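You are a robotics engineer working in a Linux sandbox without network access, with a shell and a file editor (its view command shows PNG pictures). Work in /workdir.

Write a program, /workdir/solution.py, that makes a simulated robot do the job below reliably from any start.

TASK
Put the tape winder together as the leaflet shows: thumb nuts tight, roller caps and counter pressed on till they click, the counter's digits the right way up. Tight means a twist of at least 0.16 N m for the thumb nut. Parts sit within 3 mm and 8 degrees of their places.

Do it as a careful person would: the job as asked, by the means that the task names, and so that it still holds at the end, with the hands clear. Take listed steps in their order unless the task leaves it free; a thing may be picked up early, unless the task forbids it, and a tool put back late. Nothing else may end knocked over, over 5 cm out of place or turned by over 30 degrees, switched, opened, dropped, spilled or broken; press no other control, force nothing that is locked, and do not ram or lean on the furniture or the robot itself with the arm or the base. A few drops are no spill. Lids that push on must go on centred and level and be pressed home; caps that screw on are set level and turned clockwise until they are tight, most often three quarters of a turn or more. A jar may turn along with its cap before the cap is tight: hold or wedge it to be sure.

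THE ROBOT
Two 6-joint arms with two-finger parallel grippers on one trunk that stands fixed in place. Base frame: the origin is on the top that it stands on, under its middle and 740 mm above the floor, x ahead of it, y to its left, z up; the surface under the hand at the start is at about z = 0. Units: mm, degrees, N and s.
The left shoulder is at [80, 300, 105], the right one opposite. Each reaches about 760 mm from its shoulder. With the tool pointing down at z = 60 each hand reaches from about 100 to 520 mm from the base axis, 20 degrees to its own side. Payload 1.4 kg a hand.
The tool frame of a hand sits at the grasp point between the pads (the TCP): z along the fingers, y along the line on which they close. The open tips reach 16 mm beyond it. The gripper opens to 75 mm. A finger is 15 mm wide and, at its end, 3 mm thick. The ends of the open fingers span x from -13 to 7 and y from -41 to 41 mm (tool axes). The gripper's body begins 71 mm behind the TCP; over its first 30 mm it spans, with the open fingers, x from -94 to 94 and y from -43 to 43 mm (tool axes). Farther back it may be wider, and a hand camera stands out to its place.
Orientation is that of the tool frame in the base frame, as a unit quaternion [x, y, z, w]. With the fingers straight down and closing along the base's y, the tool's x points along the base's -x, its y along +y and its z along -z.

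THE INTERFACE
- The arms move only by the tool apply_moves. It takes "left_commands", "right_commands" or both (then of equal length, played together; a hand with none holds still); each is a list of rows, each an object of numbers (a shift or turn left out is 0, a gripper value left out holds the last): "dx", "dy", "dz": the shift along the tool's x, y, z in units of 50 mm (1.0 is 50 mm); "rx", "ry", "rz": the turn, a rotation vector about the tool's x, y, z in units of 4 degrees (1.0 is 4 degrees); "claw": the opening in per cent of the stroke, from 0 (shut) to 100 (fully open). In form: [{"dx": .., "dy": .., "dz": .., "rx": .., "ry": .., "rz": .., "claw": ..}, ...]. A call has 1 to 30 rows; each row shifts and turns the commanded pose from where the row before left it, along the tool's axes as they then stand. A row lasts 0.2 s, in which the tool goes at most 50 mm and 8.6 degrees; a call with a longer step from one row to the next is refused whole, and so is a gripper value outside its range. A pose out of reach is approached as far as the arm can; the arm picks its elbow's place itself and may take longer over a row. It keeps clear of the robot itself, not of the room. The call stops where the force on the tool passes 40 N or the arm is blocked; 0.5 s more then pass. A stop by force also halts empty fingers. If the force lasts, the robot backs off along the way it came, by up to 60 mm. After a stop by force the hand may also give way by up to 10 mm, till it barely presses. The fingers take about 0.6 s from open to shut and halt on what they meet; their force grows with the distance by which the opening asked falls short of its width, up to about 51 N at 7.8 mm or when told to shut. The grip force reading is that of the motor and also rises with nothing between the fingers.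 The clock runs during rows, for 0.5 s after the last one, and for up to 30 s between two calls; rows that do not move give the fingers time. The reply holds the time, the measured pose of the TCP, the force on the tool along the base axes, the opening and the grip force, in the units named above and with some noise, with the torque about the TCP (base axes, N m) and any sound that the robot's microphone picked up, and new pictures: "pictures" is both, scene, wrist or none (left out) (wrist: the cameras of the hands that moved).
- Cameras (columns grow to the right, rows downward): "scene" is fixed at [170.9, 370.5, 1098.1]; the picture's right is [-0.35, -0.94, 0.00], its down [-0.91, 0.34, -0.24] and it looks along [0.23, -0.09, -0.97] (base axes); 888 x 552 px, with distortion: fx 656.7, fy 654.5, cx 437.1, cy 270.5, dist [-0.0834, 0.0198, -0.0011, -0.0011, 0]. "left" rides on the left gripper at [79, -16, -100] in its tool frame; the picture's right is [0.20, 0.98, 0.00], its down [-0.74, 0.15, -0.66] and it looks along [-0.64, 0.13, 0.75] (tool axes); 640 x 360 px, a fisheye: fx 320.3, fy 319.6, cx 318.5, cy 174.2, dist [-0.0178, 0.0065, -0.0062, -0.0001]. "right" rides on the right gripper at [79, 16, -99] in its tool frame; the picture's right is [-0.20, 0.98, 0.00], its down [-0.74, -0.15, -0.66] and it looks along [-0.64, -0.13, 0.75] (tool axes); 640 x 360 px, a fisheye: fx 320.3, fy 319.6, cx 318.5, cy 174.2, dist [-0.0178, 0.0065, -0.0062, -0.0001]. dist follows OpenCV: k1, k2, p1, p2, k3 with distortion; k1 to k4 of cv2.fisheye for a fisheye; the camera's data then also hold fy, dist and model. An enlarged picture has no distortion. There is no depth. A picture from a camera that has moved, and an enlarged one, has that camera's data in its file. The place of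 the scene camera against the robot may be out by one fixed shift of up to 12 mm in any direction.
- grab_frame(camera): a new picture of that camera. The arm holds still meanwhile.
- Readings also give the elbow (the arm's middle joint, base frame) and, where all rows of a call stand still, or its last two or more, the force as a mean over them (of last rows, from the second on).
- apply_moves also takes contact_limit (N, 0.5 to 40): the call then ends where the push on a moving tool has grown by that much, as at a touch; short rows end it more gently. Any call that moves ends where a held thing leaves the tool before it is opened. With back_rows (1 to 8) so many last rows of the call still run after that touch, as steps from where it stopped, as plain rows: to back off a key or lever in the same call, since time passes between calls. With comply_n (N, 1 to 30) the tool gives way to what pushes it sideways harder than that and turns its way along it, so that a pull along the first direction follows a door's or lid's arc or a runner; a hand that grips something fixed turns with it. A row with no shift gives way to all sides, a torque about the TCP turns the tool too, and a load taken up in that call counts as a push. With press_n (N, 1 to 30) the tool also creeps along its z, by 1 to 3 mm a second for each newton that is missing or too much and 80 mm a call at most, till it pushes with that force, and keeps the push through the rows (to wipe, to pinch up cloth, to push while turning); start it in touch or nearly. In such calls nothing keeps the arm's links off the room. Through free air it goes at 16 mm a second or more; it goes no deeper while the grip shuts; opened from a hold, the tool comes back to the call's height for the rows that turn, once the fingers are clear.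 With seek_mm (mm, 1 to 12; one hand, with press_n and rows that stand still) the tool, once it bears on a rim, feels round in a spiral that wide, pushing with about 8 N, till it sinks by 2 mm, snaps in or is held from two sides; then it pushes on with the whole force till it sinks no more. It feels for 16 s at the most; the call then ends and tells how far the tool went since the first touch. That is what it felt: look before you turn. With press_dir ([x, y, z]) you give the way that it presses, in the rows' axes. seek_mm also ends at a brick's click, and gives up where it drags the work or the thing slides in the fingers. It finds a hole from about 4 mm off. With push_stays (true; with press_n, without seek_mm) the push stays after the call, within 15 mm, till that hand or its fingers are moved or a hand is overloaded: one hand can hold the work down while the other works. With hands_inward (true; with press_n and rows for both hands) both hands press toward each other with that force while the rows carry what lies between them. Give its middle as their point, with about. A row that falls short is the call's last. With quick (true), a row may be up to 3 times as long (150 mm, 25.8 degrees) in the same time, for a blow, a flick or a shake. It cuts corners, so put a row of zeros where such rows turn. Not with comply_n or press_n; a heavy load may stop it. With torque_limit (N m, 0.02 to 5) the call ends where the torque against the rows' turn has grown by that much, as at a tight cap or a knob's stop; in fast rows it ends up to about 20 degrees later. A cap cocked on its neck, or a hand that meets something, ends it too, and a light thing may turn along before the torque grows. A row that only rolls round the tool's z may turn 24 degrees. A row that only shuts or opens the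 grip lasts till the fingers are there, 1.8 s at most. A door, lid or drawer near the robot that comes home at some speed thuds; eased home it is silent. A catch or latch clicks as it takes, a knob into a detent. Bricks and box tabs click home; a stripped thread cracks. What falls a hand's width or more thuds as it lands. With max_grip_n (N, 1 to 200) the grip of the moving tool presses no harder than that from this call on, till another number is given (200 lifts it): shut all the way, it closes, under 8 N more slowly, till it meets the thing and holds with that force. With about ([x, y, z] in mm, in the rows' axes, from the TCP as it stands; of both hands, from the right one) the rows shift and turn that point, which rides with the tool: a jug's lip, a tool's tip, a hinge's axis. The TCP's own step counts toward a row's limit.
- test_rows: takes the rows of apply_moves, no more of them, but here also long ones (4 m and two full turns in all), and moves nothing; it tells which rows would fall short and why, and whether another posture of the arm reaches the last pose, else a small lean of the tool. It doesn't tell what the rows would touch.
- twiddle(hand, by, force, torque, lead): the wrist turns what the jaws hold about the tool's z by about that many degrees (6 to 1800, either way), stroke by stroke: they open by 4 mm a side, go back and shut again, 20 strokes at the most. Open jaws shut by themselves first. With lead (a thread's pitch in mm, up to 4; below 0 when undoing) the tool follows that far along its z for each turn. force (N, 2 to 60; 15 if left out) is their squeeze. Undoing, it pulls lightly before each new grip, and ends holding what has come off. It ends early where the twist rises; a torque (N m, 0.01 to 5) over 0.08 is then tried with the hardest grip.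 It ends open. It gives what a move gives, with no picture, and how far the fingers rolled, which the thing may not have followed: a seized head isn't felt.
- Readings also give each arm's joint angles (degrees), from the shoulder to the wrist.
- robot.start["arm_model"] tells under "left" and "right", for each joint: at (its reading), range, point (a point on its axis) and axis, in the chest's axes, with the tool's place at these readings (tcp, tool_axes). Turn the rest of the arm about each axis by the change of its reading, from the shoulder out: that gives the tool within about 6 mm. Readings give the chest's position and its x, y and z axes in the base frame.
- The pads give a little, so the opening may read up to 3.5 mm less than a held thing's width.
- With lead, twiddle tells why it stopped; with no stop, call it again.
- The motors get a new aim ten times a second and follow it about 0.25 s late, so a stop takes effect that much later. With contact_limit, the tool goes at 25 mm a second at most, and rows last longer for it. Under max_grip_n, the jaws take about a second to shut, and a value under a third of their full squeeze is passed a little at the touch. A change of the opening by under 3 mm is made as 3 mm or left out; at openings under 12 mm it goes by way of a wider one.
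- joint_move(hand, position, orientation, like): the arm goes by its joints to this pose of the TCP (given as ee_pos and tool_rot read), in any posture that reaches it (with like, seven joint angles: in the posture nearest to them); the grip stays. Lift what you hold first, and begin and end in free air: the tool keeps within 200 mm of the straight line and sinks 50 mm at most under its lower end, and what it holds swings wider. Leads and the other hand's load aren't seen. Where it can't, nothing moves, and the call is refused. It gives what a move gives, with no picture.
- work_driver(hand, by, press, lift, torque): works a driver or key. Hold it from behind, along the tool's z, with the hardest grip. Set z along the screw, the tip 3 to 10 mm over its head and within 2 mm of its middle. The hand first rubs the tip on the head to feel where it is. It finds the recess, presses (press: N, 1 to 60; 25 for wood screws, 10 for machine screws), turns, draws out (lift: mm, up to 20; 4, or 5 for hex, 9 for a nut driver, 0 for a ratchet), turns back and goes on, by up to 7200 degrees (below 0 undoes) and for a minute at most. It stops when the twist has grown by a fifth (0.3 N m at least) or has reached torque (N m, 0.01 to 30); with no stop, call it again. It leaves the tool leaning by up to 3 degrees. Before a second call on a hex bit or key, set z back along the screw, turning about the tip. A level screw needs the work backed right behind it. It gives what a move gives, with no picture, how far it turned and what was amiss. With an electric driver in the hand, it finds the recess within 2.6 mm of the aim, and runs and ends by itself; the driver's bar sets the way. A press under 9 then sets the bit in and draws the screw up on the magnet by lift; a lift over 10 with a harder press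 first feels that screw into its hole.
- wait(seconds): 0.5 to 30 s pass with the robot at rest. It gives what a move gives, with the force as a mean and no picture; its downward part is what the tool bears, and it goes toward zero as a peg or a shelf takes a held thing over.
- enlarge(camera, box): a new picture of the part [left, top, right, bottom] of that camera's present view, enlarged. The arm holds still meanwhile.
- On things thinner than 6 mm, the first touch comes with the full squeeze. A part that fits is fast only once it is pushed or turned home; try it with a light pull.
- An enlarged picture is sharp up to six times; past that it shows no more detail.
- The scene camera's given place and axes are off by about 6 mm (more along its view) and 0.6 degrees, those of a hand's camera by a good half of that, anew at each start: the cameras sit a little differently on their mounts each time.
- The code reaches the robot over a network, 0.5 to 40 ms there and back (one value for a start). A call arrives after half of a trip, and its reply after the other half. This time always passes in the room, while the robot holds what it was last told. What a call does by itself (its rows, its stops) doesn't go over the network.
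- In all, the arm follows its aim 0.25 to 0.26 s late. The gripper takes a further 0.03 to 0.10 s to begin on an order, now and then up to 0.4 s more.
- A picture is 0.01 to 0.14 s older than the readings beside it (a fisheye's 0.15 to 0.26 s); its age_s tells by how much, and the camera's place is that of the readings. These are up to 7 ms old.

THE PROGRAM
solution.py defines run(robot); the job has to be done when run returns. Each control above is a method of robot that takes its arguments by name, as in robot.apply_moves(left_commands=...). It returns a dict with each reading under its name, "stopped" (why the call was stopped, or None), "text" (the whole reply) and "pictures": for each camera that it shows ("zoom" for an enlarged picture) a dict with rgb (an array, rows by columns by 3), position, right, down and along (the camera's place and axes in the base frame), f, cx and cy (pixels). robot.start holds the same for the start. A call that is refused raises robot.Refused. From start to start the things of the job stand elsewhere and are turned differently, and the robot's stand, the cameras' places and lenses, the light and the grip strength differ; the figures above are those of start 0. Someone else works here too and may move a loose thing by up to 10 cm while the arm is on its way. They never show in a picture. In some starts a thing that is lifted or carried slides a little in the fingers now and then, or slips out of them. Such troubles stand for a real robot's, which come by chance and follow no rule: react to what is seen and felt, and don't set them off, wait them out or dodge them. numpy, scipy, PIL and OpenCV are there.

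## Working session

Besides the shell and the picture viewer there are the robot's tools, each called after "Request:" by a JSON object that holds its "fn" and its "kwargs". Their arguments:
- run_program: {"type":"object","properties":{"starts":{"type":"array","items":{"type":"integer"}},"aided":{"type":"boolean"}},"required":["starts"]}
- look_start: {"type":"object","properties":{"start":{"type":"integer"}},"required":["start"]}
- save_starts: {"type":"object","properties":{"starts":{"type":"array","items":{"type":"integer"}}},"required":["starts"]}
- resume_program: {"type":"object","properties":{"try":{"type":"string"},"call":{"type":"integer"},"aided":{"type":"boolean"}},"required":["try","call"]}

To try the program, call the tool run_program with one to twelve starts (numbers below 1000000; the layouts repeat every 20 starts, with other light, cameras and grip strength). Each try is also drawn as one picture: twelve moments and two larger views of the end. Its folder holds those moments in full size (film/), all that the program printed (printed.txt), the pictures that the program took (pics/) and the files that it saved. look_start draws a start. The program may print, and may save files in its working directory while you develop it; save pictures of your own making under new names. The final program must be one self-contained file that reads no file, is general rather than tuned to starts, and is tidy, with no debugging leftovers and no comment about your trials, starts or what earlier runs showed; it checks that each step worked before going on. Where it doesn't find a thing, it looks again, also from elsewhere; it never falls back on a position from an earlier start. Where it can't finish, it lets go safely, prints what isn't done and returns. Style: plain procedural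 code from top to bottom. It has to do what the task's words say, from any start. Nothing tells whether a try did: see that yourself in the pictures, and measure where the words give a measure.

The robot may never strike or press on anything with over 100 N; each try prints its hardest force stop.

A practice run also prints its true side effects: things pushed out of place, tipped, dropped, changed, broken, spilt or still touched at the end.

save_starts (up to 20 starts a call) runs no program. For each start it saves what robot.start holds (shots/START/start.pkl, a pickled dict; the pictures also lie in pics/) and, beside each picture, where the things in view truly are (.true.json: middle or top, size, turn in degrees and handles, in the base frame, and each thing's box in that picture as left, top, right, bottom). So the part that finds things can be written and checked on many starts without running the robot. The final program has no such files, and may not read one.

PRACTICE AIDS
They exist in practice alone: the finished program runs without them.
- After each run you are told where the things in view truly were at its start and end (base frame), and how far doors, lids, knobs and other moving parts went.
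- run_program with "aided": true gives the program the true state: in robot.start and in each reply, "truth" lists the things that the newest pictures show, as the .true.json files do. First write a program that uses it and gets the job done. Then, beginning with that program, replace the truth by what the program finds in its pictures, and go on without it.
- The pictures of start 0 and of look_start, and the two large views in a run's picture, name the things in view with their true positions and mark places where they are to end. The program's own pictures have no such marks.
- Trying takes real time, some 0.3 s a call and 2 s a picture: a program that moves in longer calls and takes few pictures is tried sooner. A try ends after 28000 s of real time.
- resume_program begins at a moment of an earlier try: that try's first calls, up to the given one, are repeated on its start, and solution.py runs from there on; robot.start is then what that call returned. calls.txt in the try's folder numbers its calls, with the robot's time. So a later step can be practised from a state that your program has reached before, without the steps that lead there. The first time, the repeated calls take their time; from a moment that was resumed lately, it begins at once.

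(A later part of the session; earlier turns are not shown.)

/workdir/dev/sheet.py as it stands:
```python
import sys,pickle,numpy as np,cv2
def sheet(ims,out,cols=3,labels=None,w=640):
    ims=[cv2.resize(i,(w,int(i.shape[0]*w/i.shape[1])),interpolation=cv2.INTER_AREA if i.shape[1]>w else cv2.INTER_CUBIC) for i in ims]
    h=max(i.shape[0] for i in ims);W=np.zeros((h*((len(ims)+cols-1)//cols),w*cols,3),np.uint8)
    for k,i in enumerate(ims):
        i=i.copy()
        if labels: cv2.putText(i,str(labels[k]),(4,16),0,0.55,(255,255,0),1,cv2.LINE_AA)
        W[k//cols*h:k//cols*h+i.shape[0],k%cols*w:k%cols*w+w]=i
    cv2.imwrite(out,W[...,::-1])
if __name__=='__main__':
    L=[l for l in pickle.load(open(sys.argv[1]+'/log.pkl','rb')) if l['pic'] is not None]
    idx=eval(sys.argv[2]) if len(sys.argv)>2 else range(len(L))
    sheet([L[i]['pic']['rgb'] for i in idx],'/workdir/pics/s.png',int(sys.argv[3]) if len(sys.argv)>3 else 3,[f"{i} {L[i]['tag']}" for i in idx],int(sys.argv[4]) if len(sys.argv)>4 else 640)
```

```bash
cd /workdir; grep -v -e '^left_' -e '^right_' runs/009_start3/log.txt | sed 's/  */ /g'
```

```text
servo 1 3.2/-1.8 2.2/0.5 1.9/-0.9 2.1/-1.1 1.2/-0.2 0.4/1.1 0.1/1.0 0.1/0.9
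servo 0.7 2.2/-0.4 2.0/-0.3 1.6/-0.4 1.6/-0.4 1.5/-0.5 0.5/-0.3
servo 1 4.0/4.0 0.7/-0.5 0.7/-0.4 0.7/-0.3 0.8/-0.4 0.7/-0.3 0.6/-0.3 0.6/-0.3 0.6/-0.3 0.7/-0.3
servo 0.7 4.5/-0.5 0.6/-0.7 0.6/-0.7 0.7/-0.8 0.7/-0.7 0.7/-0.7 0.7/-0.8 0.7/-0.7 0.4/0.4
servo 1 0.9/2.5 1.1/-0.3 0.9/-1.1 0.9/-1.2 0.8/-1.0 0.8/-0.9 1.7/0.8 1.7/0.8 1.6/0.9 0.8/-0.4
servo 0.7 1.8/1.8 1.7/1.9 1.3/1.5 0.9/-0.8 1.0/-0.9 1.0/-0.9 1.0/-0.9 0.9/-0.8 0.3/-0.1
servo 1 1.2/6.1 0.3/-0.2
servo 0.7 2.6/4.6 2.2/4.5 1.4/0.1 1.1/-0.1 1.2/-0.2 1.2/-0.8 1.1/-1.4 0.4/-0.6
servo 1 1.8/-3.1 0.8/-2.8 1.4/-0.7 1.5/1.4 2.1/2.1 1.9/2.0 1.7/1.9 0.7/1.9 0.6/2.0 1.8/1.1
servo 0.7 1.9/4.4 1.8/4.3 1.5/0.4 1.4/0.3 1.5/0.3 1.6/-0.7 1.3/-2.4 1.1/-1.0 1.9/-0.1 1.8/0.0
servo 1 4.4/1.9 2.4/-3.4 1.8/-2.8 0.7/1.1 0.7/1.2 0.7/1.1 0.6/1.0 0.9/-0.6 0.9/-0.6 1.0/-0.5
servo 0.7 2.8/4.6 1.3/4.6 1.6/1.2 1.4/1.1 1.1/-0.5 1.4/-2.3 1.2/-2.7 2.1/-0.4 2.1/-0.2 2.0/-0.2
dz -5 [2.68 0.32 0. ]
dz -5 [ 0.78 -0.2 -2.8 ]
dz -5 [-0.36 0.21 -4.4 ]
dz 15 [ 0.21 -0.07 6.8 ]
dz -5 [ 0.07 0.21 -0.3 ]
dz -5 [ 0.43 -0.13 -1.8 ]
dz -5 [-0.35 -0.5 -4.2 ]
dz 15 [-0.22 0.49 6. ]
dz -5 [ 0.14 0.14 -0.2 ]
dz -5 [-0.42 -0.01 -2.1 ]
dz -5 [ 0.92 -0.06 -3.6 ]
dz 15 [-1.06 -0.09 6. ]
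dz -5 [ 0.08 -0.35 -0.3 ]
dz -5 [ 0.78 -0.06 -1.9 ]
dz -5 [-0.07 0.07 -4.2 ]
dz 15 [-0.93 0.62 5.8 ]
z50 t 110.2 p [330.7 558.6 55.1] e [ 0.7 -1.4 5.1] er [ 0.03 -0.36 0.04] F [-0.5, -1.2, 0.4] T [-0.03, 0.02, -0.02] g 0.0 43.9 
 [ 0.15 -0.53 -0.45 0.78 -0.11 0.25]
z40 t 111.1 p [330.9 559.5 46.2] e [ 0.9 -0.5 6.2] er [ 0.17 -0.44 0.2 ] F [0.8, 0.4, 2.3] T [-0.06, 0.06, 0.01] g 0.0 44.4 
 [ 0.07 -0.64 -0.55 0.79 -0.11 0.27]
z35 t 111.8 p [330.6 559. 41.2] e [ 0.6 -1. 6.2] er [ 0.17 -0.42 0.05] F [-0.5, 0.2, 1.1] T [-0.04, 0.01, -0.01] g 0.0 44.4 
 [ 0.09 -0.78 -0.36 0.74 -0.13 0.2 ]
z30 t 112.5 p [330.8 560. 36.3] e [ 0.8 -0. 6.3] er [ 0.17 -0.44 0.2 ] F [0.3, 1.6, 2.2] T [-0.07, 0.03, 0.06] g 0.0 44.0 
 [ 0.01 -0.63 -0.59 0.82 -0.12 0.21]
z25 t 113.3 p [330.9 559.6 30.9] e [ 0.9 -0.4 5.9] er [ 0.02 -0.38 0.19] F [-0.1, -0.3, 0.4] T [-0.03, 0.01, 0.02] g 0.0 44.5 
 [ 0.06 -0.58 -0.57 0.85 -0.11 0.26]
z20 t 114.0 p [331. 560.3 26. ] e [1. 0.3 6. ] er [ 0.17 -0.44 0.2 ] F [-0.5, 0.2, 1.0] T [-0.07, 0.05, 0.04] g 0.0 44.7 
 [-0.01 -0.58 -0.59 0.77 -0.13 0.2 ]
z16 t 114.7 p [331.3 560.6 22.7] e [1.3 0.6 6.7] er [ 0.21 -0.55 0.2 ] F [1.4, 1.1, 1.1] T [-0.08, 0.04, -0.02] g 0.0 44.5 
 [-0.01 -0.65 -0.66 0.81 -0.13 0.2 ]
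z12 t 115.4 p [330.4 560.2 18.2] e [0.4 0.2 6.2] er [ 0.17 -0.44 0.2 ] F [0.8, 0.1, 0.5] T [-0.06, 0.03, 0.02] g 0.0 44.8 
 [-0.06 -0.65 -0.56 0.91 -0.14 0.15]
z8 t 116.2 p [330.8 560.5 15.9] e [0.8 0.5 7.9] er [ 0.17 -0.44 0.2 ] F [0.1, -0.2, 4.1] T [-0.05, 0.03, -0.02] g 0.0 44.4 
 [-0.05 -0.78 -0.78 1.16 -0.14 0.16]
z4 t 116.9 p [330.7 560.7 15.7] e [ 0.7 0.7 11.7] er [ 0.17 -0.44 0.2 ] F [-0.5, 0.3, 6.9] T [-0.09, 0.06, 0.01] g 0.0 44.6 
 [-0.07 -1.09 -1.27 1.96 -0.12 0.13]
z0 t 117.6 p [330.8 560.7 15.7] e [ 0.8 0.7 15.7] er [ 0.21 -0.55 0.2 ] F [1.0, 1.9, 8.5] T [-0.06, 0.07, 0.03] g 0.0 44.2 
 [-0.06 -1.51 -1.65 2.66 -0.12 0.14]
z-5 t 118.3 p [331.2 560.2 15.4] e [ 1.2 0.2 20.4] er [ 0.27 -0.4 0.21] F [0.3, 0.5, 11.8] T [-0.08, 0.06, 0.02] g 0.0 44.8 
 [ 0.03 -1.96 -2.17 3.63 -0.12 0.23]
z-10 t 119.1 p [331.1 560. 15. ] e [ 1.1 -0. 25. ] er [ 0.26 -0.65 0.08] F [-1.1, 0.0, 15.0] T [-0.09, 0.05, -0.03] g 0.0 44.6 
 [ 0.04 -2.61 -2.37 4.28 -0.12 0.24]
z-15 t 119.8 p [331.1 559.9 14.7] e [ 1.1 -0.1 29.7] er [ 0.41 -0.71 0.09] F [-1.0, -0.5, 17.9] T [-0.11, 0.06, 0.02] g 0.0 44.7 
 [ 0.06 -3.17 -2.73 5.1 -0.11 0.16]
z-20 t 120.5 p [331. 559.9 14.5] e [ 1. -0.1 34.5] er [ 0.45 -0.81 0.09] F [-1.2, -0.8, 20.1] T [-0.1, 0.1, 0.0] g 0.0 44.7 
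 [ 0.05 -3.76 -3.07 5.93 -0.11 0.15]
z0 t 121.9 p [330.8 560.1 15.3] e [ 0.8 0.1 15.3] er [ 0.6 -0.88 0.1 ] F [-2.9, -2.5, 6.9] T [0.05, -0.02, 0.06] g 0.0 44.2 
 [ 0.01 -1.98 -0.84 1.82 -0.12 0.11]
z20 t 123.2 p [330.5 559.9 20.6] e [ 0.5 -0.1 0.6] er [ 0.17 -0.44 0.2 ] F [-2.6, -1.6, 0.5] T [0.02, -0.03, 0.04] g 0.0 44.7 
 [-0.02 -0.32 0.34 -0.42 -0.13 0.19]
z40 t 124.5 p [329.5 558.2 32.6] e [-0.5 -1.8 -7.4] er [-0.74 0.58 0.12] F [0.6, -0.4, -1.0] T [0.0, -0.07, -0.05] g 0.0 44.9 
 [ 0.07 0.9 0.43 -0.43 -0.11 0.27]
cl t 127.0 p [330.7 560.2 16.1] e [ 0.7 0.2 26.1] er [ 0.17 -0.44 0.2 ] F [0.4, 0.1, 1.3] T [-0.01, 0.05, 0.0] g 0.0 44.4 stopped in row 10 (left hand): the force on the tool changed by as much as was asked; the commanded pose now lies on the row's line, as far along as the tool got
t: 127.0
z t 127.9 p [330.7 560.2 16.1] e [ 0.7 0.2 26.1] er [ 0.17 -0.44 0.2 ] F [1.1, 0.5, 1.4] T [-0.02, 0.04, -0.02] g 0.0 44.4 
up t 129.5 p [329.4 558.5 26.2] e [-1.3 -1.7 -9.9] er [-0.9 1.01 -0.08] F [-0.4, -0.2, -1.3] T [0.02, -0.1, -0.01] g 0.0 44.4 
down t 131.0 p [330.7 559.9 19. ] e [ 0. -0.3 2.9] er [-0.24 0.29 -0.04] F [0.9, -0.5, 0.7] T [-0.06, 0.02, -0.03] g 0.0 44.7 
press t 133.5 p [331.8 561.2 15. ] e [ 1.1 1. -1.1] er [-0.04 0.11 0.01] F [-4.2, -3.1, 15.5] T [0.01, 0.04, 0.02] g 0.0 44.3 
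t: 133.5
z t 134.4 p [331.8 561.2 15. ] e [ 1.1 1. -1.1] er [-0.04 0.11 0.01] F [-4.6, -4.3, 15.8] T [-0.04, 0.02, -0.01] g 0.0 44.8 
up t 136.0 p [331.7 561. 15.8] e [ 1. 0.8 -20.3] er [-0.24 0.29 -0.04] F [-3.8, -4.6, 3.5] T [0.03, -0.03, 0.0] g 0.0 44.9 
```

```bash
cd /workdir; ls; ls dev; cat dev/kin.py dev/vis.py dev/lib0.py
```

```text
dev
pics
runs
shots
solution.py
start0
cal1.py
cal2.py
e1.py
e2.py
e3.py
e4.py
e5.py
fing.py
fing2.py
fits1.pkl
fits2.pkl
fits3.pkl
geo1.py
geo2.py
kin.py
lib0.py
sheet.py
stiff.py
vis.py
import numpy as np
from scipy.spatial.transform import Rotation as Ro
def rx(a): c,s=np.cos(a),np.sin(a); return np.array([[1,0,0],[0,c,-s],[0,s,c]])
def ry(a): c,s=np.cos(a),np.sin(a); return np.array([[c,0,s],[0,1,0],[-s,0,c]])
def rz(a): c,s=np.cos(a),np.sin(a); return np.array([[c,-s,0],[s,c,0],[0,0,1]])
DOWN=np.diag([-1.,1,-1])
LO=np.array([-148,-88,2,-88,2,-118.]);HI=np.array([173,118,175,88,178,118.])
def fk(q):
    q=np.radians(np.array(q)-[0,0,90,90,90,0])
    R=rz(-q[0]);p=np.array([60,300,105.1])+R@[20,0,0]
    R=R@ry(q[1]);p=p+R@[0,0,264]
    R=R@ry(q[2]);p=p+R@[245,0,60]
    R=R@ry(q[3]);p=p+R@[0,0,-74]
    R=R@rx(q[4])@rz(q[5]);p=p+R@[-44,0,-166.3]
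    return p,R@DOWN
def ik(p,R):
    Rw=R@DOWN
    w=p-Rw@[-44,0,-166.3]
    q1=-np.arctan2(w[1]-300,w[0]-60)
    M=rz(q1)@Rw
    a,b,c=Ro.from_matrix(M).as_euler('YXZ')
    v=rz(q1)@(w-[60,300,105.1])-[20,0,0]-ry(a)@[0,0,-74]
    d=np.hypot(v[0],v[2]);L=np.hypot(245,60)
    if d>264+L: return None
    q2=np.arctan2(v[0],v[2])-np.arccos((264**2+d*d-L*L)/(2*264*d))
    q3=np.pi-np.arccos((264**2+L*L-d*d)/(2*264*L))-np.arctan2(245,60)
    return np.degrees([q1,q2,q3,a-q2-q3,b,c])+[0,0,90,90,90,0]
def ok(q,m=0): return q is not None and (q>LO+m).all() and (q<HI-m).all()
def tool(yaw,tilt,side=0): return rz(np.radians(yaw))@rx(np.radians(side))@ry(-np.radians(tilt))@DOWN
import cv2
from scipy import ndimage
def frame(R=np.eye(3),p=(0,0,0)):
    T=np.eye(4);T[:3,:3]=R;T[:3,3]=p;return T
def inv(T): return frame(T[:3,:3].T,-T[:3,:3].T@T[:3,3])
def app(T,X): return np.asarray(X,float)@T[:3,:3].T+T[:3,3]
def twist(x): return frame(Ro.from_rotvec(np.radians(x[3:])).as_matrix(),x[:3])
def untwist(T): return np.r_[T[:3,3],np.degrees(Ro.from_matrix(T[:3,:3]).as_rotvec())]
def campose(c):
    R=np.array([c['right'],c['down'],c['along']]).T
    return frame(Ro.from_matrix(R).as_matrix(),c['position'])
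def project(c,X):
    x,y,z=X[...,0],X[...,1],X[...,2]
    if c.get('model')=='fisheye':
        r=np.hypot(x,y)+1e-9;t=np.arctan2(r,z);k=c['dist'];t2=np.minimum(t*t,1.7)
        s=t*(1+t2*(k[0]+t2*(k[1]+t2*(k[2]+t2*k[3]))))/r
    else: s=1/np.maximum(z,1e-3)
    return np.stack([c['f']*x*s+c['cx'],c.get('fy',c['f'])*y*s+c['cy']],-1)
def sample(img,U):
    sh=U.shape[:-1];U=U.reshape(-1,2).astype(np.float32);n=len(U);pad=(-n)%1000
    U=np.concatenate([U,np.zeros((pad,2),np.float32)]).reshape(-1,1000,2)
    o=cv2.remap(img,U,None,cv2.INTER_LINEAR,borderMode=cv2.BORDER_REPLICATE)
    return o.reshape((-1,)+img.shape[2:])[:n].reshape(sh+img.shape[2:])
def prep(c):
    if 'img' not in c: c['img']=cv2.GaussianBlur(c['rgb'].astype(np.float32),(0,0),0.7)
    return c['img']
def ring(x,y,z,r,n=None):
    n=n or int(np.clip(r*3,20,90));a=np.arange(n)*2*np.pi/n
    return np.c_[x+r*np.cos(a),y+r*np.sin(a),np.full(n,z),-np.sin(a),np.cos(a),np.zeros(n)]
def line(p,q,n):
    p,q=np.array(p,float),np.array(q,float);s=(np.arange(n)+1)/(n+1)
    return np.c_[p+s[:,None]*(q-p),np.tile((q-p)/np.linalg.norm(q-p),(n,1))]
def rect(x0,x1,y0,y1,z,n):
    c=[(x0,y0,z),(x1,y0,z),(x1,y1,z),(x0,y1,z)]
    return np.vstack([line(c[i],c[(i+1)%4],n) for i in range(4)])
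def sides(x,y,r,z0,z1,eye,n):
    a=np.arctan2(eye[1]-y,eye[0]-x);b=np.arccos(min(1,r/np.hypot(eye[0]-x,eye[1]-y)))
    return np.vstack([line((x+r*np.cos(t),y+r*np.sin(t),z0),(x+r*np.cos(t),y+r*np.sin(t),z1),n) for t in(a-b,a+b)])
def hidden(P,eye,solids,grow=-0.25):
    D=eye-P;D=np.where(abs(D)<1e-9,1e-9,D);h=np.zeros(len(P),bool)
    for s in solids:
        za,zb=(s[-2]-grow-P[:,2])/D[:,2],(s[-1]+grow-P[:,2])/D[:,2]
        lo,hi=np.maximum(np.minimum(za,zb),0),np.minimum(np.maximum(za,zb),1)
        if len(s)==5:
            Q=P[:,:2]-s[:2];a=(D[:,:2]**2).sum(1);b=(Q*D[:,:2]).sum(1)
            w=np.sqrt(np.maximum(b*b-a*((Q*Q).sum(1)-(s[2]+grow)**2),0))
            lo,hi=np.maximum(lo,(-b-w)/a),np.minimum(hi,(-b+w)/a)
        else:
            for k in(0,1):
                a,b=(s[2*k]-grow-P[:,k])/D[:,k],(s[2*k+1]+grow-P[:,k])/D[:,k]
                lo,hi=np.maximum(lo,np.minimum(a,b)),np.minimum(hi,np.maximum(a,b))
        h|=hi>lo
    return h
def inside(c,U,m=3):
    h,w=c['rgb'].shape[:2]
    g=(U[...,0]>m)&(U[...,0]<w-1-m)&(U[...,1]>m)&(U[...,1]<h-1-m)
    if 'free' in c: g&=sample(c['free'],U)>0.5
    return g
def normals(c,T,E):
    U=project(c,app(T,E[:,:3]));t=project(c,app(T,E[:,:3]+0.05*E[:,3:6]))-U
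    t/=np.linalg.norm(t,axis=1,keepdims=True)+1e-12
    return U,np.c_[t[:,1],-t[:,0]]
def edges(c,U,N,reach):
    img=prep(c);s=np.arange(-reach-1,reach+1.01,0.5);Tn=np.c_[-N[:,1],N[:,0]]
    G=U[:,None]+s[None,:,None]*N[:,None]
    V=sum(sample(img,G+k*Tn[:,None]) for k in(-1.2,0,1.2))/3
    d=V[:,2:]-V[:,:-2];dm=d.mean(2,keepdims=True)
    g=np.sqrt(dm[...,0]**2+3*((d-dm)**2).mean(2))
    pk=(g[:,1:-1]>g[:,:-2])&(g[:,1:-1]>=g[:,2:])
    off=s[2:-2]+0.25*(g[:,:-2]-g[:,2:])/np.minimum(g[:,:-2]-2*g[:,1:-1]+g[:,2:],-1e-6)
    rel=g[:,1:-1]/(0.03*V.mean(2)[:,2:-2]+1.2)
    st=np.where(pk,rel**2/(rel**2+2.0)*np.sqrt(np.minimum(rel,9)),0)
    return np.where(pk,off,0),st
def fit(pics,T0,shape,sig,reach=(8,4,2),T=None,want=False):
    T=T0.copy() if T is None else T;sig=np.array(sig,float)
    for rch in reach:
        E=shape(inv(T)[:3,3]);D=[]
        for c in pics:
            U,N=normals(c,T,E);g=inside(c,U)
            if g.any():
                off,st=edges(c,U[g],N[g],int(np.ceil(rch*1.5)))
                D.append((c,E[g],U[g],N[g],off,st))
        if not D: return T,0,None
        for it in range(4):
            H=np.diag(1/sig**2);b=-H@untwist(inv(T0)@T);sup=[];M=[]
            for c,Eg,U,N,off,st in D:
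                P=Eg[:,:3];now=((project(c,app(T,P))-U)*N).sum(1)
                J=np.stack([((project(c,app(T@twist(e*0.01),P))-U)*N).sum(1)-now for e in np.eye(6)],1)/0.01
                sg=max(rch*0.6*0.8**it,0.6)
                w=st*np.exp(-0.5*((off-now[:,None])/sg)**2);j=w.argmax(1);i=np.arange(len(j))
                r=off[i,j]-now;wt=np.minimum(w[i,j],1)/(1+(r/(0.6*sg))**2)/sg**2*0.5
                H+=J.T@(J*wt[:,None]);b+=J.T@(wt*r);sup.append((abs(r)<1.2)&(st[i,j]>0.4))
                M.append((c,Eg,U+off[i,j][:,None]*N,N,wt*sg**2*2))
            T=T@twist(np.linalg.solve(H,b))
    return T,np.concatenate(sup).mean(),(M if want else np.linalg.inv(H))
def draw(c,T,shape,k=1,img=None):
    if img is None: img=cv2.resize(c['rgb'],None,fx=k,fy=k,interpolation=cv2.INTER_CUBIC)
    E=shape(inv(T)[:3,3]);U=project(c,app(T,E[:,:3]))
    for u in U[inside(c,U)]: cv2.circle(img,tuple(np.round(((u+0.5)*k-0.5)*16).astype(int)),12,(255,0,255),-1,cv2.LINE_AA,4)
    return img
import pickle,time
np.set_printoptions(precision=2,suppress=True,linewidth=180)
S={};LOG=[]
def say(*a):
    with open('log.txt','a') as f: print(*a,file=f)
def pose(r): return np.array(r['left_ee_pos']),Ro.from_quat(r['left_tool_rot']).as_matrix()
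def qq(r): return np.delete(np.array(r['left_joint angles']),2)
def call(robot,rows,**k):
    r=robot.apply_moves(left_commands=rows,**k);S['r']=r
    return r
def rows_to(p0,R0,p,R,step=30,turn=6,n=None):
    rv=Ro.from_matrix(R0.T@R).as_rotvec()
    n=n or max(1,int(np.ceil(max(np.linalg.norm(p-p0)/step,np.degrees(np.linalg.norm(rv))/turn))))
    rows=[]
    for i in range(n):
        Ri=R0@Ro.from_rotvec(rv*i/n).as_matrix()
        d=Ri.T@(p-p0)/n/50;w=np.degrees(rv)/n/4
        rows.append(dict(dx=d[0],dy=d[1],dz=d[2],rx=w[0],ry=w[1],rz=w[2]))
    return [{k:float(v) for k,v in x.items()} for x in rows]
def go(robot,p,R,still=0,step=30,n=None,**k):
    p=np.array(p,float)
    rows=rows_to(S['p'],S['R'],p,R,step=step,n=n)+[{'dx':0}]*still
    while len(rows)>30: call(robot,rows[:30]);rows=rows[30:]
    r=call(robot,rows,**k);S['p'],S['R']=p,R
    return r
def show(tag,r=None):
    r=r or S['r'];p,R=pose(r)
    say(tag,'t',r['t'],'p',p,'e',p-S['p'],'er',np.degrees(Ro.from_matrix(R@S['R'].T).as_rotvec()),'F',r['left_contact_force'],'T',r['left_wrist_torque'],'g',r['left_finger_gap'],r['left_finger_force'],r['stopped'] or '')
def keep(tag,pic,r=None):
    LOG.append(dict(tag=tag,pic=pic,r={k:v for k,v in (r or S['r']).items() if k!='pictures'}))
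def dump(): pickle.dump(LOG,open('log.pkl','wb'))
def zoom(robot,box,tag,cam='left'):
    keep(tag,robot.enlarge(camera=cam,box=[float(b) for b in box])['pictures']['zoom'])
```

```bash
cd /workdir; cat dev/geo1.py dev/cal2.py dev/fing2.py
```

```text
exec(open('/workdir/dev/kin.py').read());exec(open('/workdir/dev/vis.py').read())
import pickle,sys,json;sys.path.insert(0,'/workdir/dev')
from sheet import sheet
from scipy.optimize import least_squares
np.set_printoptions(precision=2,suppress=True,linewidth=170)
G=dict(H=14,eH=13.5,bx=134.5,by=79.5,sx=86,sy=20,cr=13.9,cz=17,tr=2.9,tz=67,sr=4.9,sz=58.5,px=62,py=-58,my=-40,pr=6.9,pz=17,qr=1.8,qz=52,ox=24.5,oy=20.5,ky=31,kz=22,ix=20.5,iy=16.5)
def base_all(g):
    E=[rect(-g['bx'],g['bx'],-g['by'],g['by'],g['eH'],30)];Sd=[(-135,135,-80,80,0,g['H']-1.5)]
    for s in(-1,1):
        x,y=s*g['sx'],g['sy'];E+=[ring(x,y,g['cz'],g['cr'],42),ring(x,y,g['tz'],g['tr'],16),ring(x,y,g['sz'],g['sr'],16)];Sd+=[(x,y,5,g['H'],g['sz']-.5),(x,y,4,g['H'],66)]
    for x,y in((-g['px'],g['py']),(0,g['my']),(g['px'],g['py'])):
        E+=[ring(x,y,g['pz'],g['pr'],24),ring(x,y,g['qz'],g['qr'],12)];Sd+=[(x,y,3,g['H'],g['qz']-1)]
    k=g['ky']
    for z in(g['H'],g['kz']): E+=[rect(-g['ox'],g['ox'],k-g['oy'],k+g['oy'],z,10),rect(-g['ix'],g['ix'],k-g['iy'],k+g['iy'],z,10)]
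    for a in((-g['ox'],-g['ix'],k-g['oy'],k+g['oy']),(g['ix'],g['ox'],k-g['oy'],k+g['oy']),(-g['ox'],g['ox'],k-g['oy'],k-g['iy']),(-g['ox'],g['ox'],k+g['iy'],k+g['oy'])): Sd.append(a+(g['H'],g['kz']))
    E=np.vstack(E);return np.c_[E,np.arange(len(E))],Sd
def base(eye):
    E,Sd=base_all(G);return E[~hidden(E[:,:3],eye,Sd)]
def fingers(c):
    z=dict(f=528.2,cx=316,cy=451.2)
    m=np.ones(c['rgb'].shape[:2],np.float32)
    for poly in([(172,345),(182,365),(150,500),(110,700),(-300,900),(-100,520),(100,410)],[(458,398),(470,400),(520,470),(900,800),(415,900),(430,440)]):
        poly=np.array(poly,float);poly=np.vstack([poly[i]+np.linspace(0,1,10)[:,None]*(poly[(i+1)%len(poly)]-poly[i]) for i in range(len(poly))])
        X=np.c_[(poly-[316,451.2])/528.2,np.ones(len(poly))]
        cv2.fillPoly(m,[project(c,X).round().astype(np.int32)],0)
    if c.get('model'): m[290:]=0
    c['free']=cv2.erode(m,np.ones((3,3)),iterations=int(c['f']/45))
def coarse(c,T,shape):
    img=cv2.GaussianBlur(c['rgb'].astype(np.float32),(0,0),2);gx,gy=cv2.Sobel(img,-1,1,0)/8,cv2.Sobel(img,-1,0,1)/8
    Gm=np.dstack([(gx*gx).sum(2),(gx*gy).sum(2),(gy*gy).sum(2)])
    E=shape(inv(T)[:3,3]);best=[]
    for r in(-4,-2,0,2,4):
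      for dz in(-10,0,10):
        T1=twist(np.array([0,0,dz,0,0,r]))@T
        U,N=normals(c,T1,E);X=app(T1,E[:,:3])
        A=np.array([(a,b,0) for a in np.arange(-9,9.1,.6) for b in np.arange(-6,6.1,.6)])
        Rs=Ro.from_rotvec(np.radians(A)).as_matrix();V=project(c,X@Rs.transpose(0,2,1))
        g=sample(Gm,V);s=g[...,0]*(N[:,0]**2*1.5-.5)+3*g[...,1]*N[:,0]*N[:,1]+g[...,2]*(N[:,1]**2*1.5-.5)
        s=np.sqrt(np.maximum(s,0));s=(s/(s+3)*inside(c,V)).sum(1);k=s.argmax();best.append((s[k],frame(Rs[k])@T1))
    return max(best,key=lambda b:b[0])[1]
if __name__=='__main__':
    out=[];ims=[]
    for run,st in(('005_start0',0),('005_start3',3),('005_start5',5)):
        L=pickle.load(open(f'/workdir/runs/{run}/log.pkl','rb'))
        t=json.load(open(f'/workdir/shots/{st}/pics/000_scene.true.json'))['things'][0];B=frame(rz(np.radians(t['yaw'])),t['centre'][:2]+[0])
        for i in range(0,len(L),2):
            a,b=L[i]['pic'],L[i+1]['pic'];fingers(a);fingers(b)
            T0=inv(campose(a))@B;T=coarse(a,T0,base)
            T,q,_=fit([a],T,base,[20]*3+[5]*3,(10,6,4,3));T,q,_=fit([b],T,base,[20]*3+[5]*3,(8,5,3,2))
            out.append(dict(st=st,a=a,b=b,T=T,r=L[i+1]['r'],B=B,q=q));print(st,i,round(q,2),untwist(inv(B)@campose(a)@T))
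            if st==0 and i in(2,4,22,32): ims.append(draw(b,T,base,1.4))
    sheet(ims,'/workdir/pics/s.png',2,None,896)
    pickle.dump(out,open('/workdir/dev/fits1.pkl','wb'))
__name__='x';exec(open('/workdir/dev/geo1.py').read())
F,G=pickle.load(open('/workdir/dev/fits3.pkl','rb'))
def loads(q):
    def h(q):
        a=np.radians(q[1]);b=np.radians(q[1]+q[2]-90);e=264*np.cos(a)
        p,R=fk(q);return 1.4*e*.5+1.0*(e-122*np.sin(b)+30*np.cos(b))+0.6*(e-245*np.sin(b)+60*np.cos(b))+1.2*(p+R@[-38,0,-120])[2]
    return -np.array([(h(q+d)-h(q))/np.radians(.01) for d in np.eye(6)*.01])*9.81e-3
for st in(0,3,5):
    f=[x for x in F if x['st']==st and x['q']>.6]
    Q=[]
    for x in f:
        q=np.delete(x['r']['left_joint angles'],2);Q.append(ik(np.array(x['r']['left_ee_pos']),fk(q)[1]))
    Ld=np.array([loads(q) for q in Q]);sg=np.sign(np.diff(np.vstack([Q[0],Q]),axis=0))
    C0=inv(frame(*fk(Q[0])[::-1]))@campose(f[0]['b'])
    for mode in range(5):
        def res(x):
            o=[]
            for q,v,l,s in zip(Q,f,Ld,sg):
                d=x[:6]+x[15:21]*l*(mode>0)+(mode==2)*x[21:27]*s+(mode==3)*x[21:27]*np.tanh(l/.15)+(mode==4)*x[21:27]*np.radians(q-Q[0])
                p,R=fk(q+d);B=v['B']@twist(np.r_[x[12:14],0,0,0,x[14]])
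                d=untwist(inv(frame(R,p)@C0@twist(x[6:12])@v['T'])@B@frame(p=(0,0,0)));o.append(d*[1,1,1,4,4,4])
            return np.r_[np.concatenate(o),x[:6]/10,x[6:9]/6,x[9:12]/.8,x[12:14]/10,x[14]/2,x[15:]/5]
        s=least_squares(res,np.zeros(27));r=s.fun[:6*len(f)].reshape(-1,6)/[1,1,1,4,4,4]
        print(st,mode,'rms',r.std(0),'off',s.x[:6],'flex',s.x[15:21],'x',s.x[21:] if mode>1 else '')
print(Ld.min(0),Ld.max(0))
__name__='x';exec(open('/workdir/dev/geo1.py').read())
from scipy.sparse import lil_matrix
# vertices: A front pad tip, A2 outer tip, K kink, E outer top, B back tip, C back edge top
V=np.array([[7,0,16],[7,2.6,14.5],[8,6.7,-12.5],[8,25,-53],[-4,0,16],[-40,0,-30.]])
def fshape(V,gap,eye):
    E=[];
    for s in(-1,1):
        W=V*[1,s,1]+[0,s*gap/2,0]
        for a,b,n in((1,2,14),(2,3,16),(4,5,16),(0,4,6),(0,1,3)):
            if a in(4,0) and b!=1 and (s<0 and gap<60 or gap<30): continue
            E.append(line(W[a],W[b],n))
    E=np.vstack(E);return np.c_[E,np.arange(len(E))]
D=[]
for st in(0,1,2,6,8,18):
    L=[l for l in pickle.load(open(f'/workdir/runs/007_start{st}/log.pkl','rb')) if l['tag']=='fin']
    r=L[0]['r'];C=inv(frame(Ro.from_quat(r['left_tool_rot']).as_matrix(),r['left_ee_pos']))@campose(L[0]['pic'])
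    D.append(dict(C=C,L=L,x=np.zeros(6)))
def pts(V,d,k):
    l=d['L'][k];return l['pic'],inv(d['C']@twist(d['x'])),fshape(V,l['r']['left_finger_gap'],None)
for it,rch in enumerate((45,35,25,16,10,6,4,3,2,2)):
    M=[]
    for d in D:
        for k in range(3):
            c,T,E=pts(V,d,k);U,N=normals(c,T,E);off,s=edges(c,U,N,int(rch*1.5));w=s*np.exp(-.5*(off/rch/.7)**2)*inside(c,U)[:,None];j=w.argmax(1);i=np.arange(len(j))
            M.append((U+off[i,j][:,None]*N,N,np.minimum(w[i,j],1)))
    V0=V.copy()
    def res(x):
        W=x[:18].reshape(6,3);o=[];m=0;X=x[18:].reshape(-1,6)
        for d,y in zip(D,X):
            d['x']=y
            for k in range(3):
                c,T,E=pts(W,d,k);U,N,w=M[m];m+=1;o.append(((project(c,app(T,E[:,:3]))-U)*N).sum(1)*w/max(rch/4,.7))
            o.append(y/[3,3,3,.35,.35,.35])
        return np.r_[np.concatenate(o),(W-V0).ravel()*(.5 if it>2 else 20),(W[0]-[7,0,16])*20,W[4,1]*20,(W[4,2]-16)*20]
    s=least_squares(res,np.r_[V.ravel(),np.concatenate([d['x'] for d in D])],loss='soft_l1',max_nfev=6);res(s.x);V=s.x[:18].reshape(6,3)
print(V,np.median(abs(s.fun)));print(np.array([d['x'] for d in D]))
ims=[]
for k in range(3):
    c,T,E=pts(V,D[2],k);ims.append(draw(c,T,lambda e:E))
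sheet(ims,'/workdir/pics/s.png',3)
```

```bash
cd /workdir; cat dev/sheet.py; python3 - <<'E'
import json
d=json.load(open('shots/0/pics/000_scene.true.json'))
for t in d['things']: print(t)
print([k for k in d])
E
ls start0/pics shots/0/pics; nproc; free -g
```

```text
import sys,pickle,numpy as np,cv2
def sheet(ims,out,cols=3,labels=None,w=640):
    ims=[cv2.resize(i,(w,int(i.shape[0]*w/i.shape[1])),interpolation=cv2.INTER_AREA if i.shape[1]>w else cv2.INTER_CUBIC) for i in ims]
    h=max(i.shape[0] for i in ims);W=np.zeros((h*((len(ims)+cols-1)//cols),w*cols,3),np.uint8)
    for k,i in enumerate(ims):
        i=i.copy()
        if labels: cv2.putText(i,str(labels[k]),(4,16),0,0.55,(255,255,0),1,cv2.LINE_AA)
        W[k//cols*h:k//cols*h+i.shape[0],k%cols*w:k%cols*w+w]=i
    cv2.imwrite(out,W[...,::-1])
if __name__=='__main__':
    L=[l for l in pickle.load(open(sys.argv[1]+'/log.pkl','rb')) if l['pic'] is not None]
    idx=eval(sys.argv[2]) if len(sys.argv)>2 else range(len(L))
    sheet([L[i]['pic']['rgb'] for i in idx],'/workdir/pics/s.png',int(sys.argv[3]) if len(sys.argv)>3 else 3,[f"{i} {L[i]['tag']}" for i in idx],int(sys.argv[4]) if len(sys.argv)>4 else 640)
{'name': 'winder base', 'centre': [438.0, 298.0, 34.0], 'size': [270.0, 160.0, 67.0], 'yaw': -131.0, 'tilt': 0, 'foot_top_z': [0.0, 67.0], 'box': [326, 205, 510, 345]}
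{'name': 'lower flange', 'centre': [778.0, 445.0, 14.0], 'size': [90.0, 90.0, 20.0], 'yaw': -135.0, 'tilt': 0, 'foot_top_z': [4.0, 24.0], 'box': [253, 109, 303, 155]}
{'name': 'lower flange', 'centre': [693.0, 361.0, 14.0], 'size': [90.0, 90.0, 20.0], 'yaw': -135.0, 'tilt': 0, 'foot_top_z': [4.0, 24.0], 'box': [312, 132, 362, 180]}
{'name': 'full roll', 'centre': [701.0, 539.0, 14.0], 'size': [58.0, 58.0, 20.0], 'yaw': -135.0, 'tilt': 0, 'foot_top_z': [4.0, 24.0], 'box': [220, 166, 256, 200]}
{'name': 'upper flange', 'centre': [375.0, 42.0, 12.0], 'size': [90.0, 90.0, 16.0], 'yaw': -135.0, 'tilt': 0, 'foot_top_z': [4.0, 20.0], 'box': [546, 232, 599, 283]}
{'name': 'empty core', 'centre': [647.0, 484.0, 14.0], 'size': [34.0, 34.0, 20.0], 'yaw': -135.0, 'tilt': 0, 'foot_top_z': [4.0, 24.0], 'box': [266, 189, 288, 211]}
{'name': 'crank flange', 'centre': [290.0, -42.0, 12.0], 'size': [90.0, 90.0, 16.0], 'yaw': -135.0, 'tilt': 0, 'foot_top_z': [4.0, 20.0], 'box': [612, 260, 665, 312]}
{'name': 'guide roller', 'centre': [331.0, 120.0, 16.0], 'size': [20.0, 20.0, 24.0], 'yaw': -135.0, 'tilt': 0, 'foot_top_z': [4.0, 28.0], 'box': [534, 287, 549, 302]}
{'name': 'guide roller', 'centre': [293.0, 82.0, 16.0], 'size': [20.0, 20.0, 24.0], 'yaw': -135.0, 'tilt': 0, 'foot_top_z': [4.0, 28.0], 'box': [564, 301, 579, 316]}
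{'name': 'guide roller', 'centre': [255.0, 44.0, 16.0], 'size': [20.0, 20.0, 24.0], 'yaw': -135.0, 'tilt': 0, 'foot_top_z': [4.0, 28.0], 'box': [594, 314, 609, 329]}
{'name': 'thumb nut', 'centre': [170.0, 47.0, 13.0], 'size': [30.0, 30.0, 18.0], 'yaw': 135.0, 'tilt': 0, 'foot_top_z': [4.0, 22.0], 'box': [610, 360, 630, 379]}
{'name': 'thumb nut', 'centre': [214.0, 3.0, 13.0], 'size': [30.0, 30.0, 18.0], 'yaw': 135.0, 'tilt': 0, 'foot_top_z': [4.0, 22.0], 'box': [624, 326, 644, 345]}
{'name': 'roller cap', 'centre': [287.0, 164.0, 11.0], 'size': [16.0, 16.0, 14.0], 'yaw': 135.0, 'tilt': 0, 'foot_top_z': [4.0, 18.0], 'box': [521, 324, 532, 334]}
{'name': 'roller cap', 'centre': [249.0, 126.0, 11.0], 'size': [16.0, 16.0, 14.0], 'yaw': 135.0, 'tilt': 0, 'foot_top_z': [4.0, 18.0], 'box': [551, 336, 562, 348]}
{'name': 'roller cap', 'centre': [211.0, 88.0, 11.0], 'size': [16.0, 16.0, 14.0], 'yaw': 135.0, 'tilt': 0, 'foot_top_z': [4.0, 18.0], 'box': [581, 350, 593, 361]}
{'name': 'counter', 'centre': [595.0, 433.0, 23.0], 'size': [40.0, 32.0, 37.0], 'yaw': -135.0, 'tilt': 0, 'foot_top_z': [4.0, 41.0], 'box': [298, 199, 329, 230]}
['time_s', 'things']
shots/0/pics:
000_left.json
000_left.png
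000_left.true.json
000_right.json
000_right.png
000_right.true.json
000_scene.json
000_scene.png
000_scene.true.json

start0/pics:
000_left.json
000_left.png
000_right.json
000_right.png
000_scene.json
000_scene.png
2
               total        used        free      shared  buff/cache   available
Mem:               3           0           3           0           0           3
Swap:              0           0           0
```

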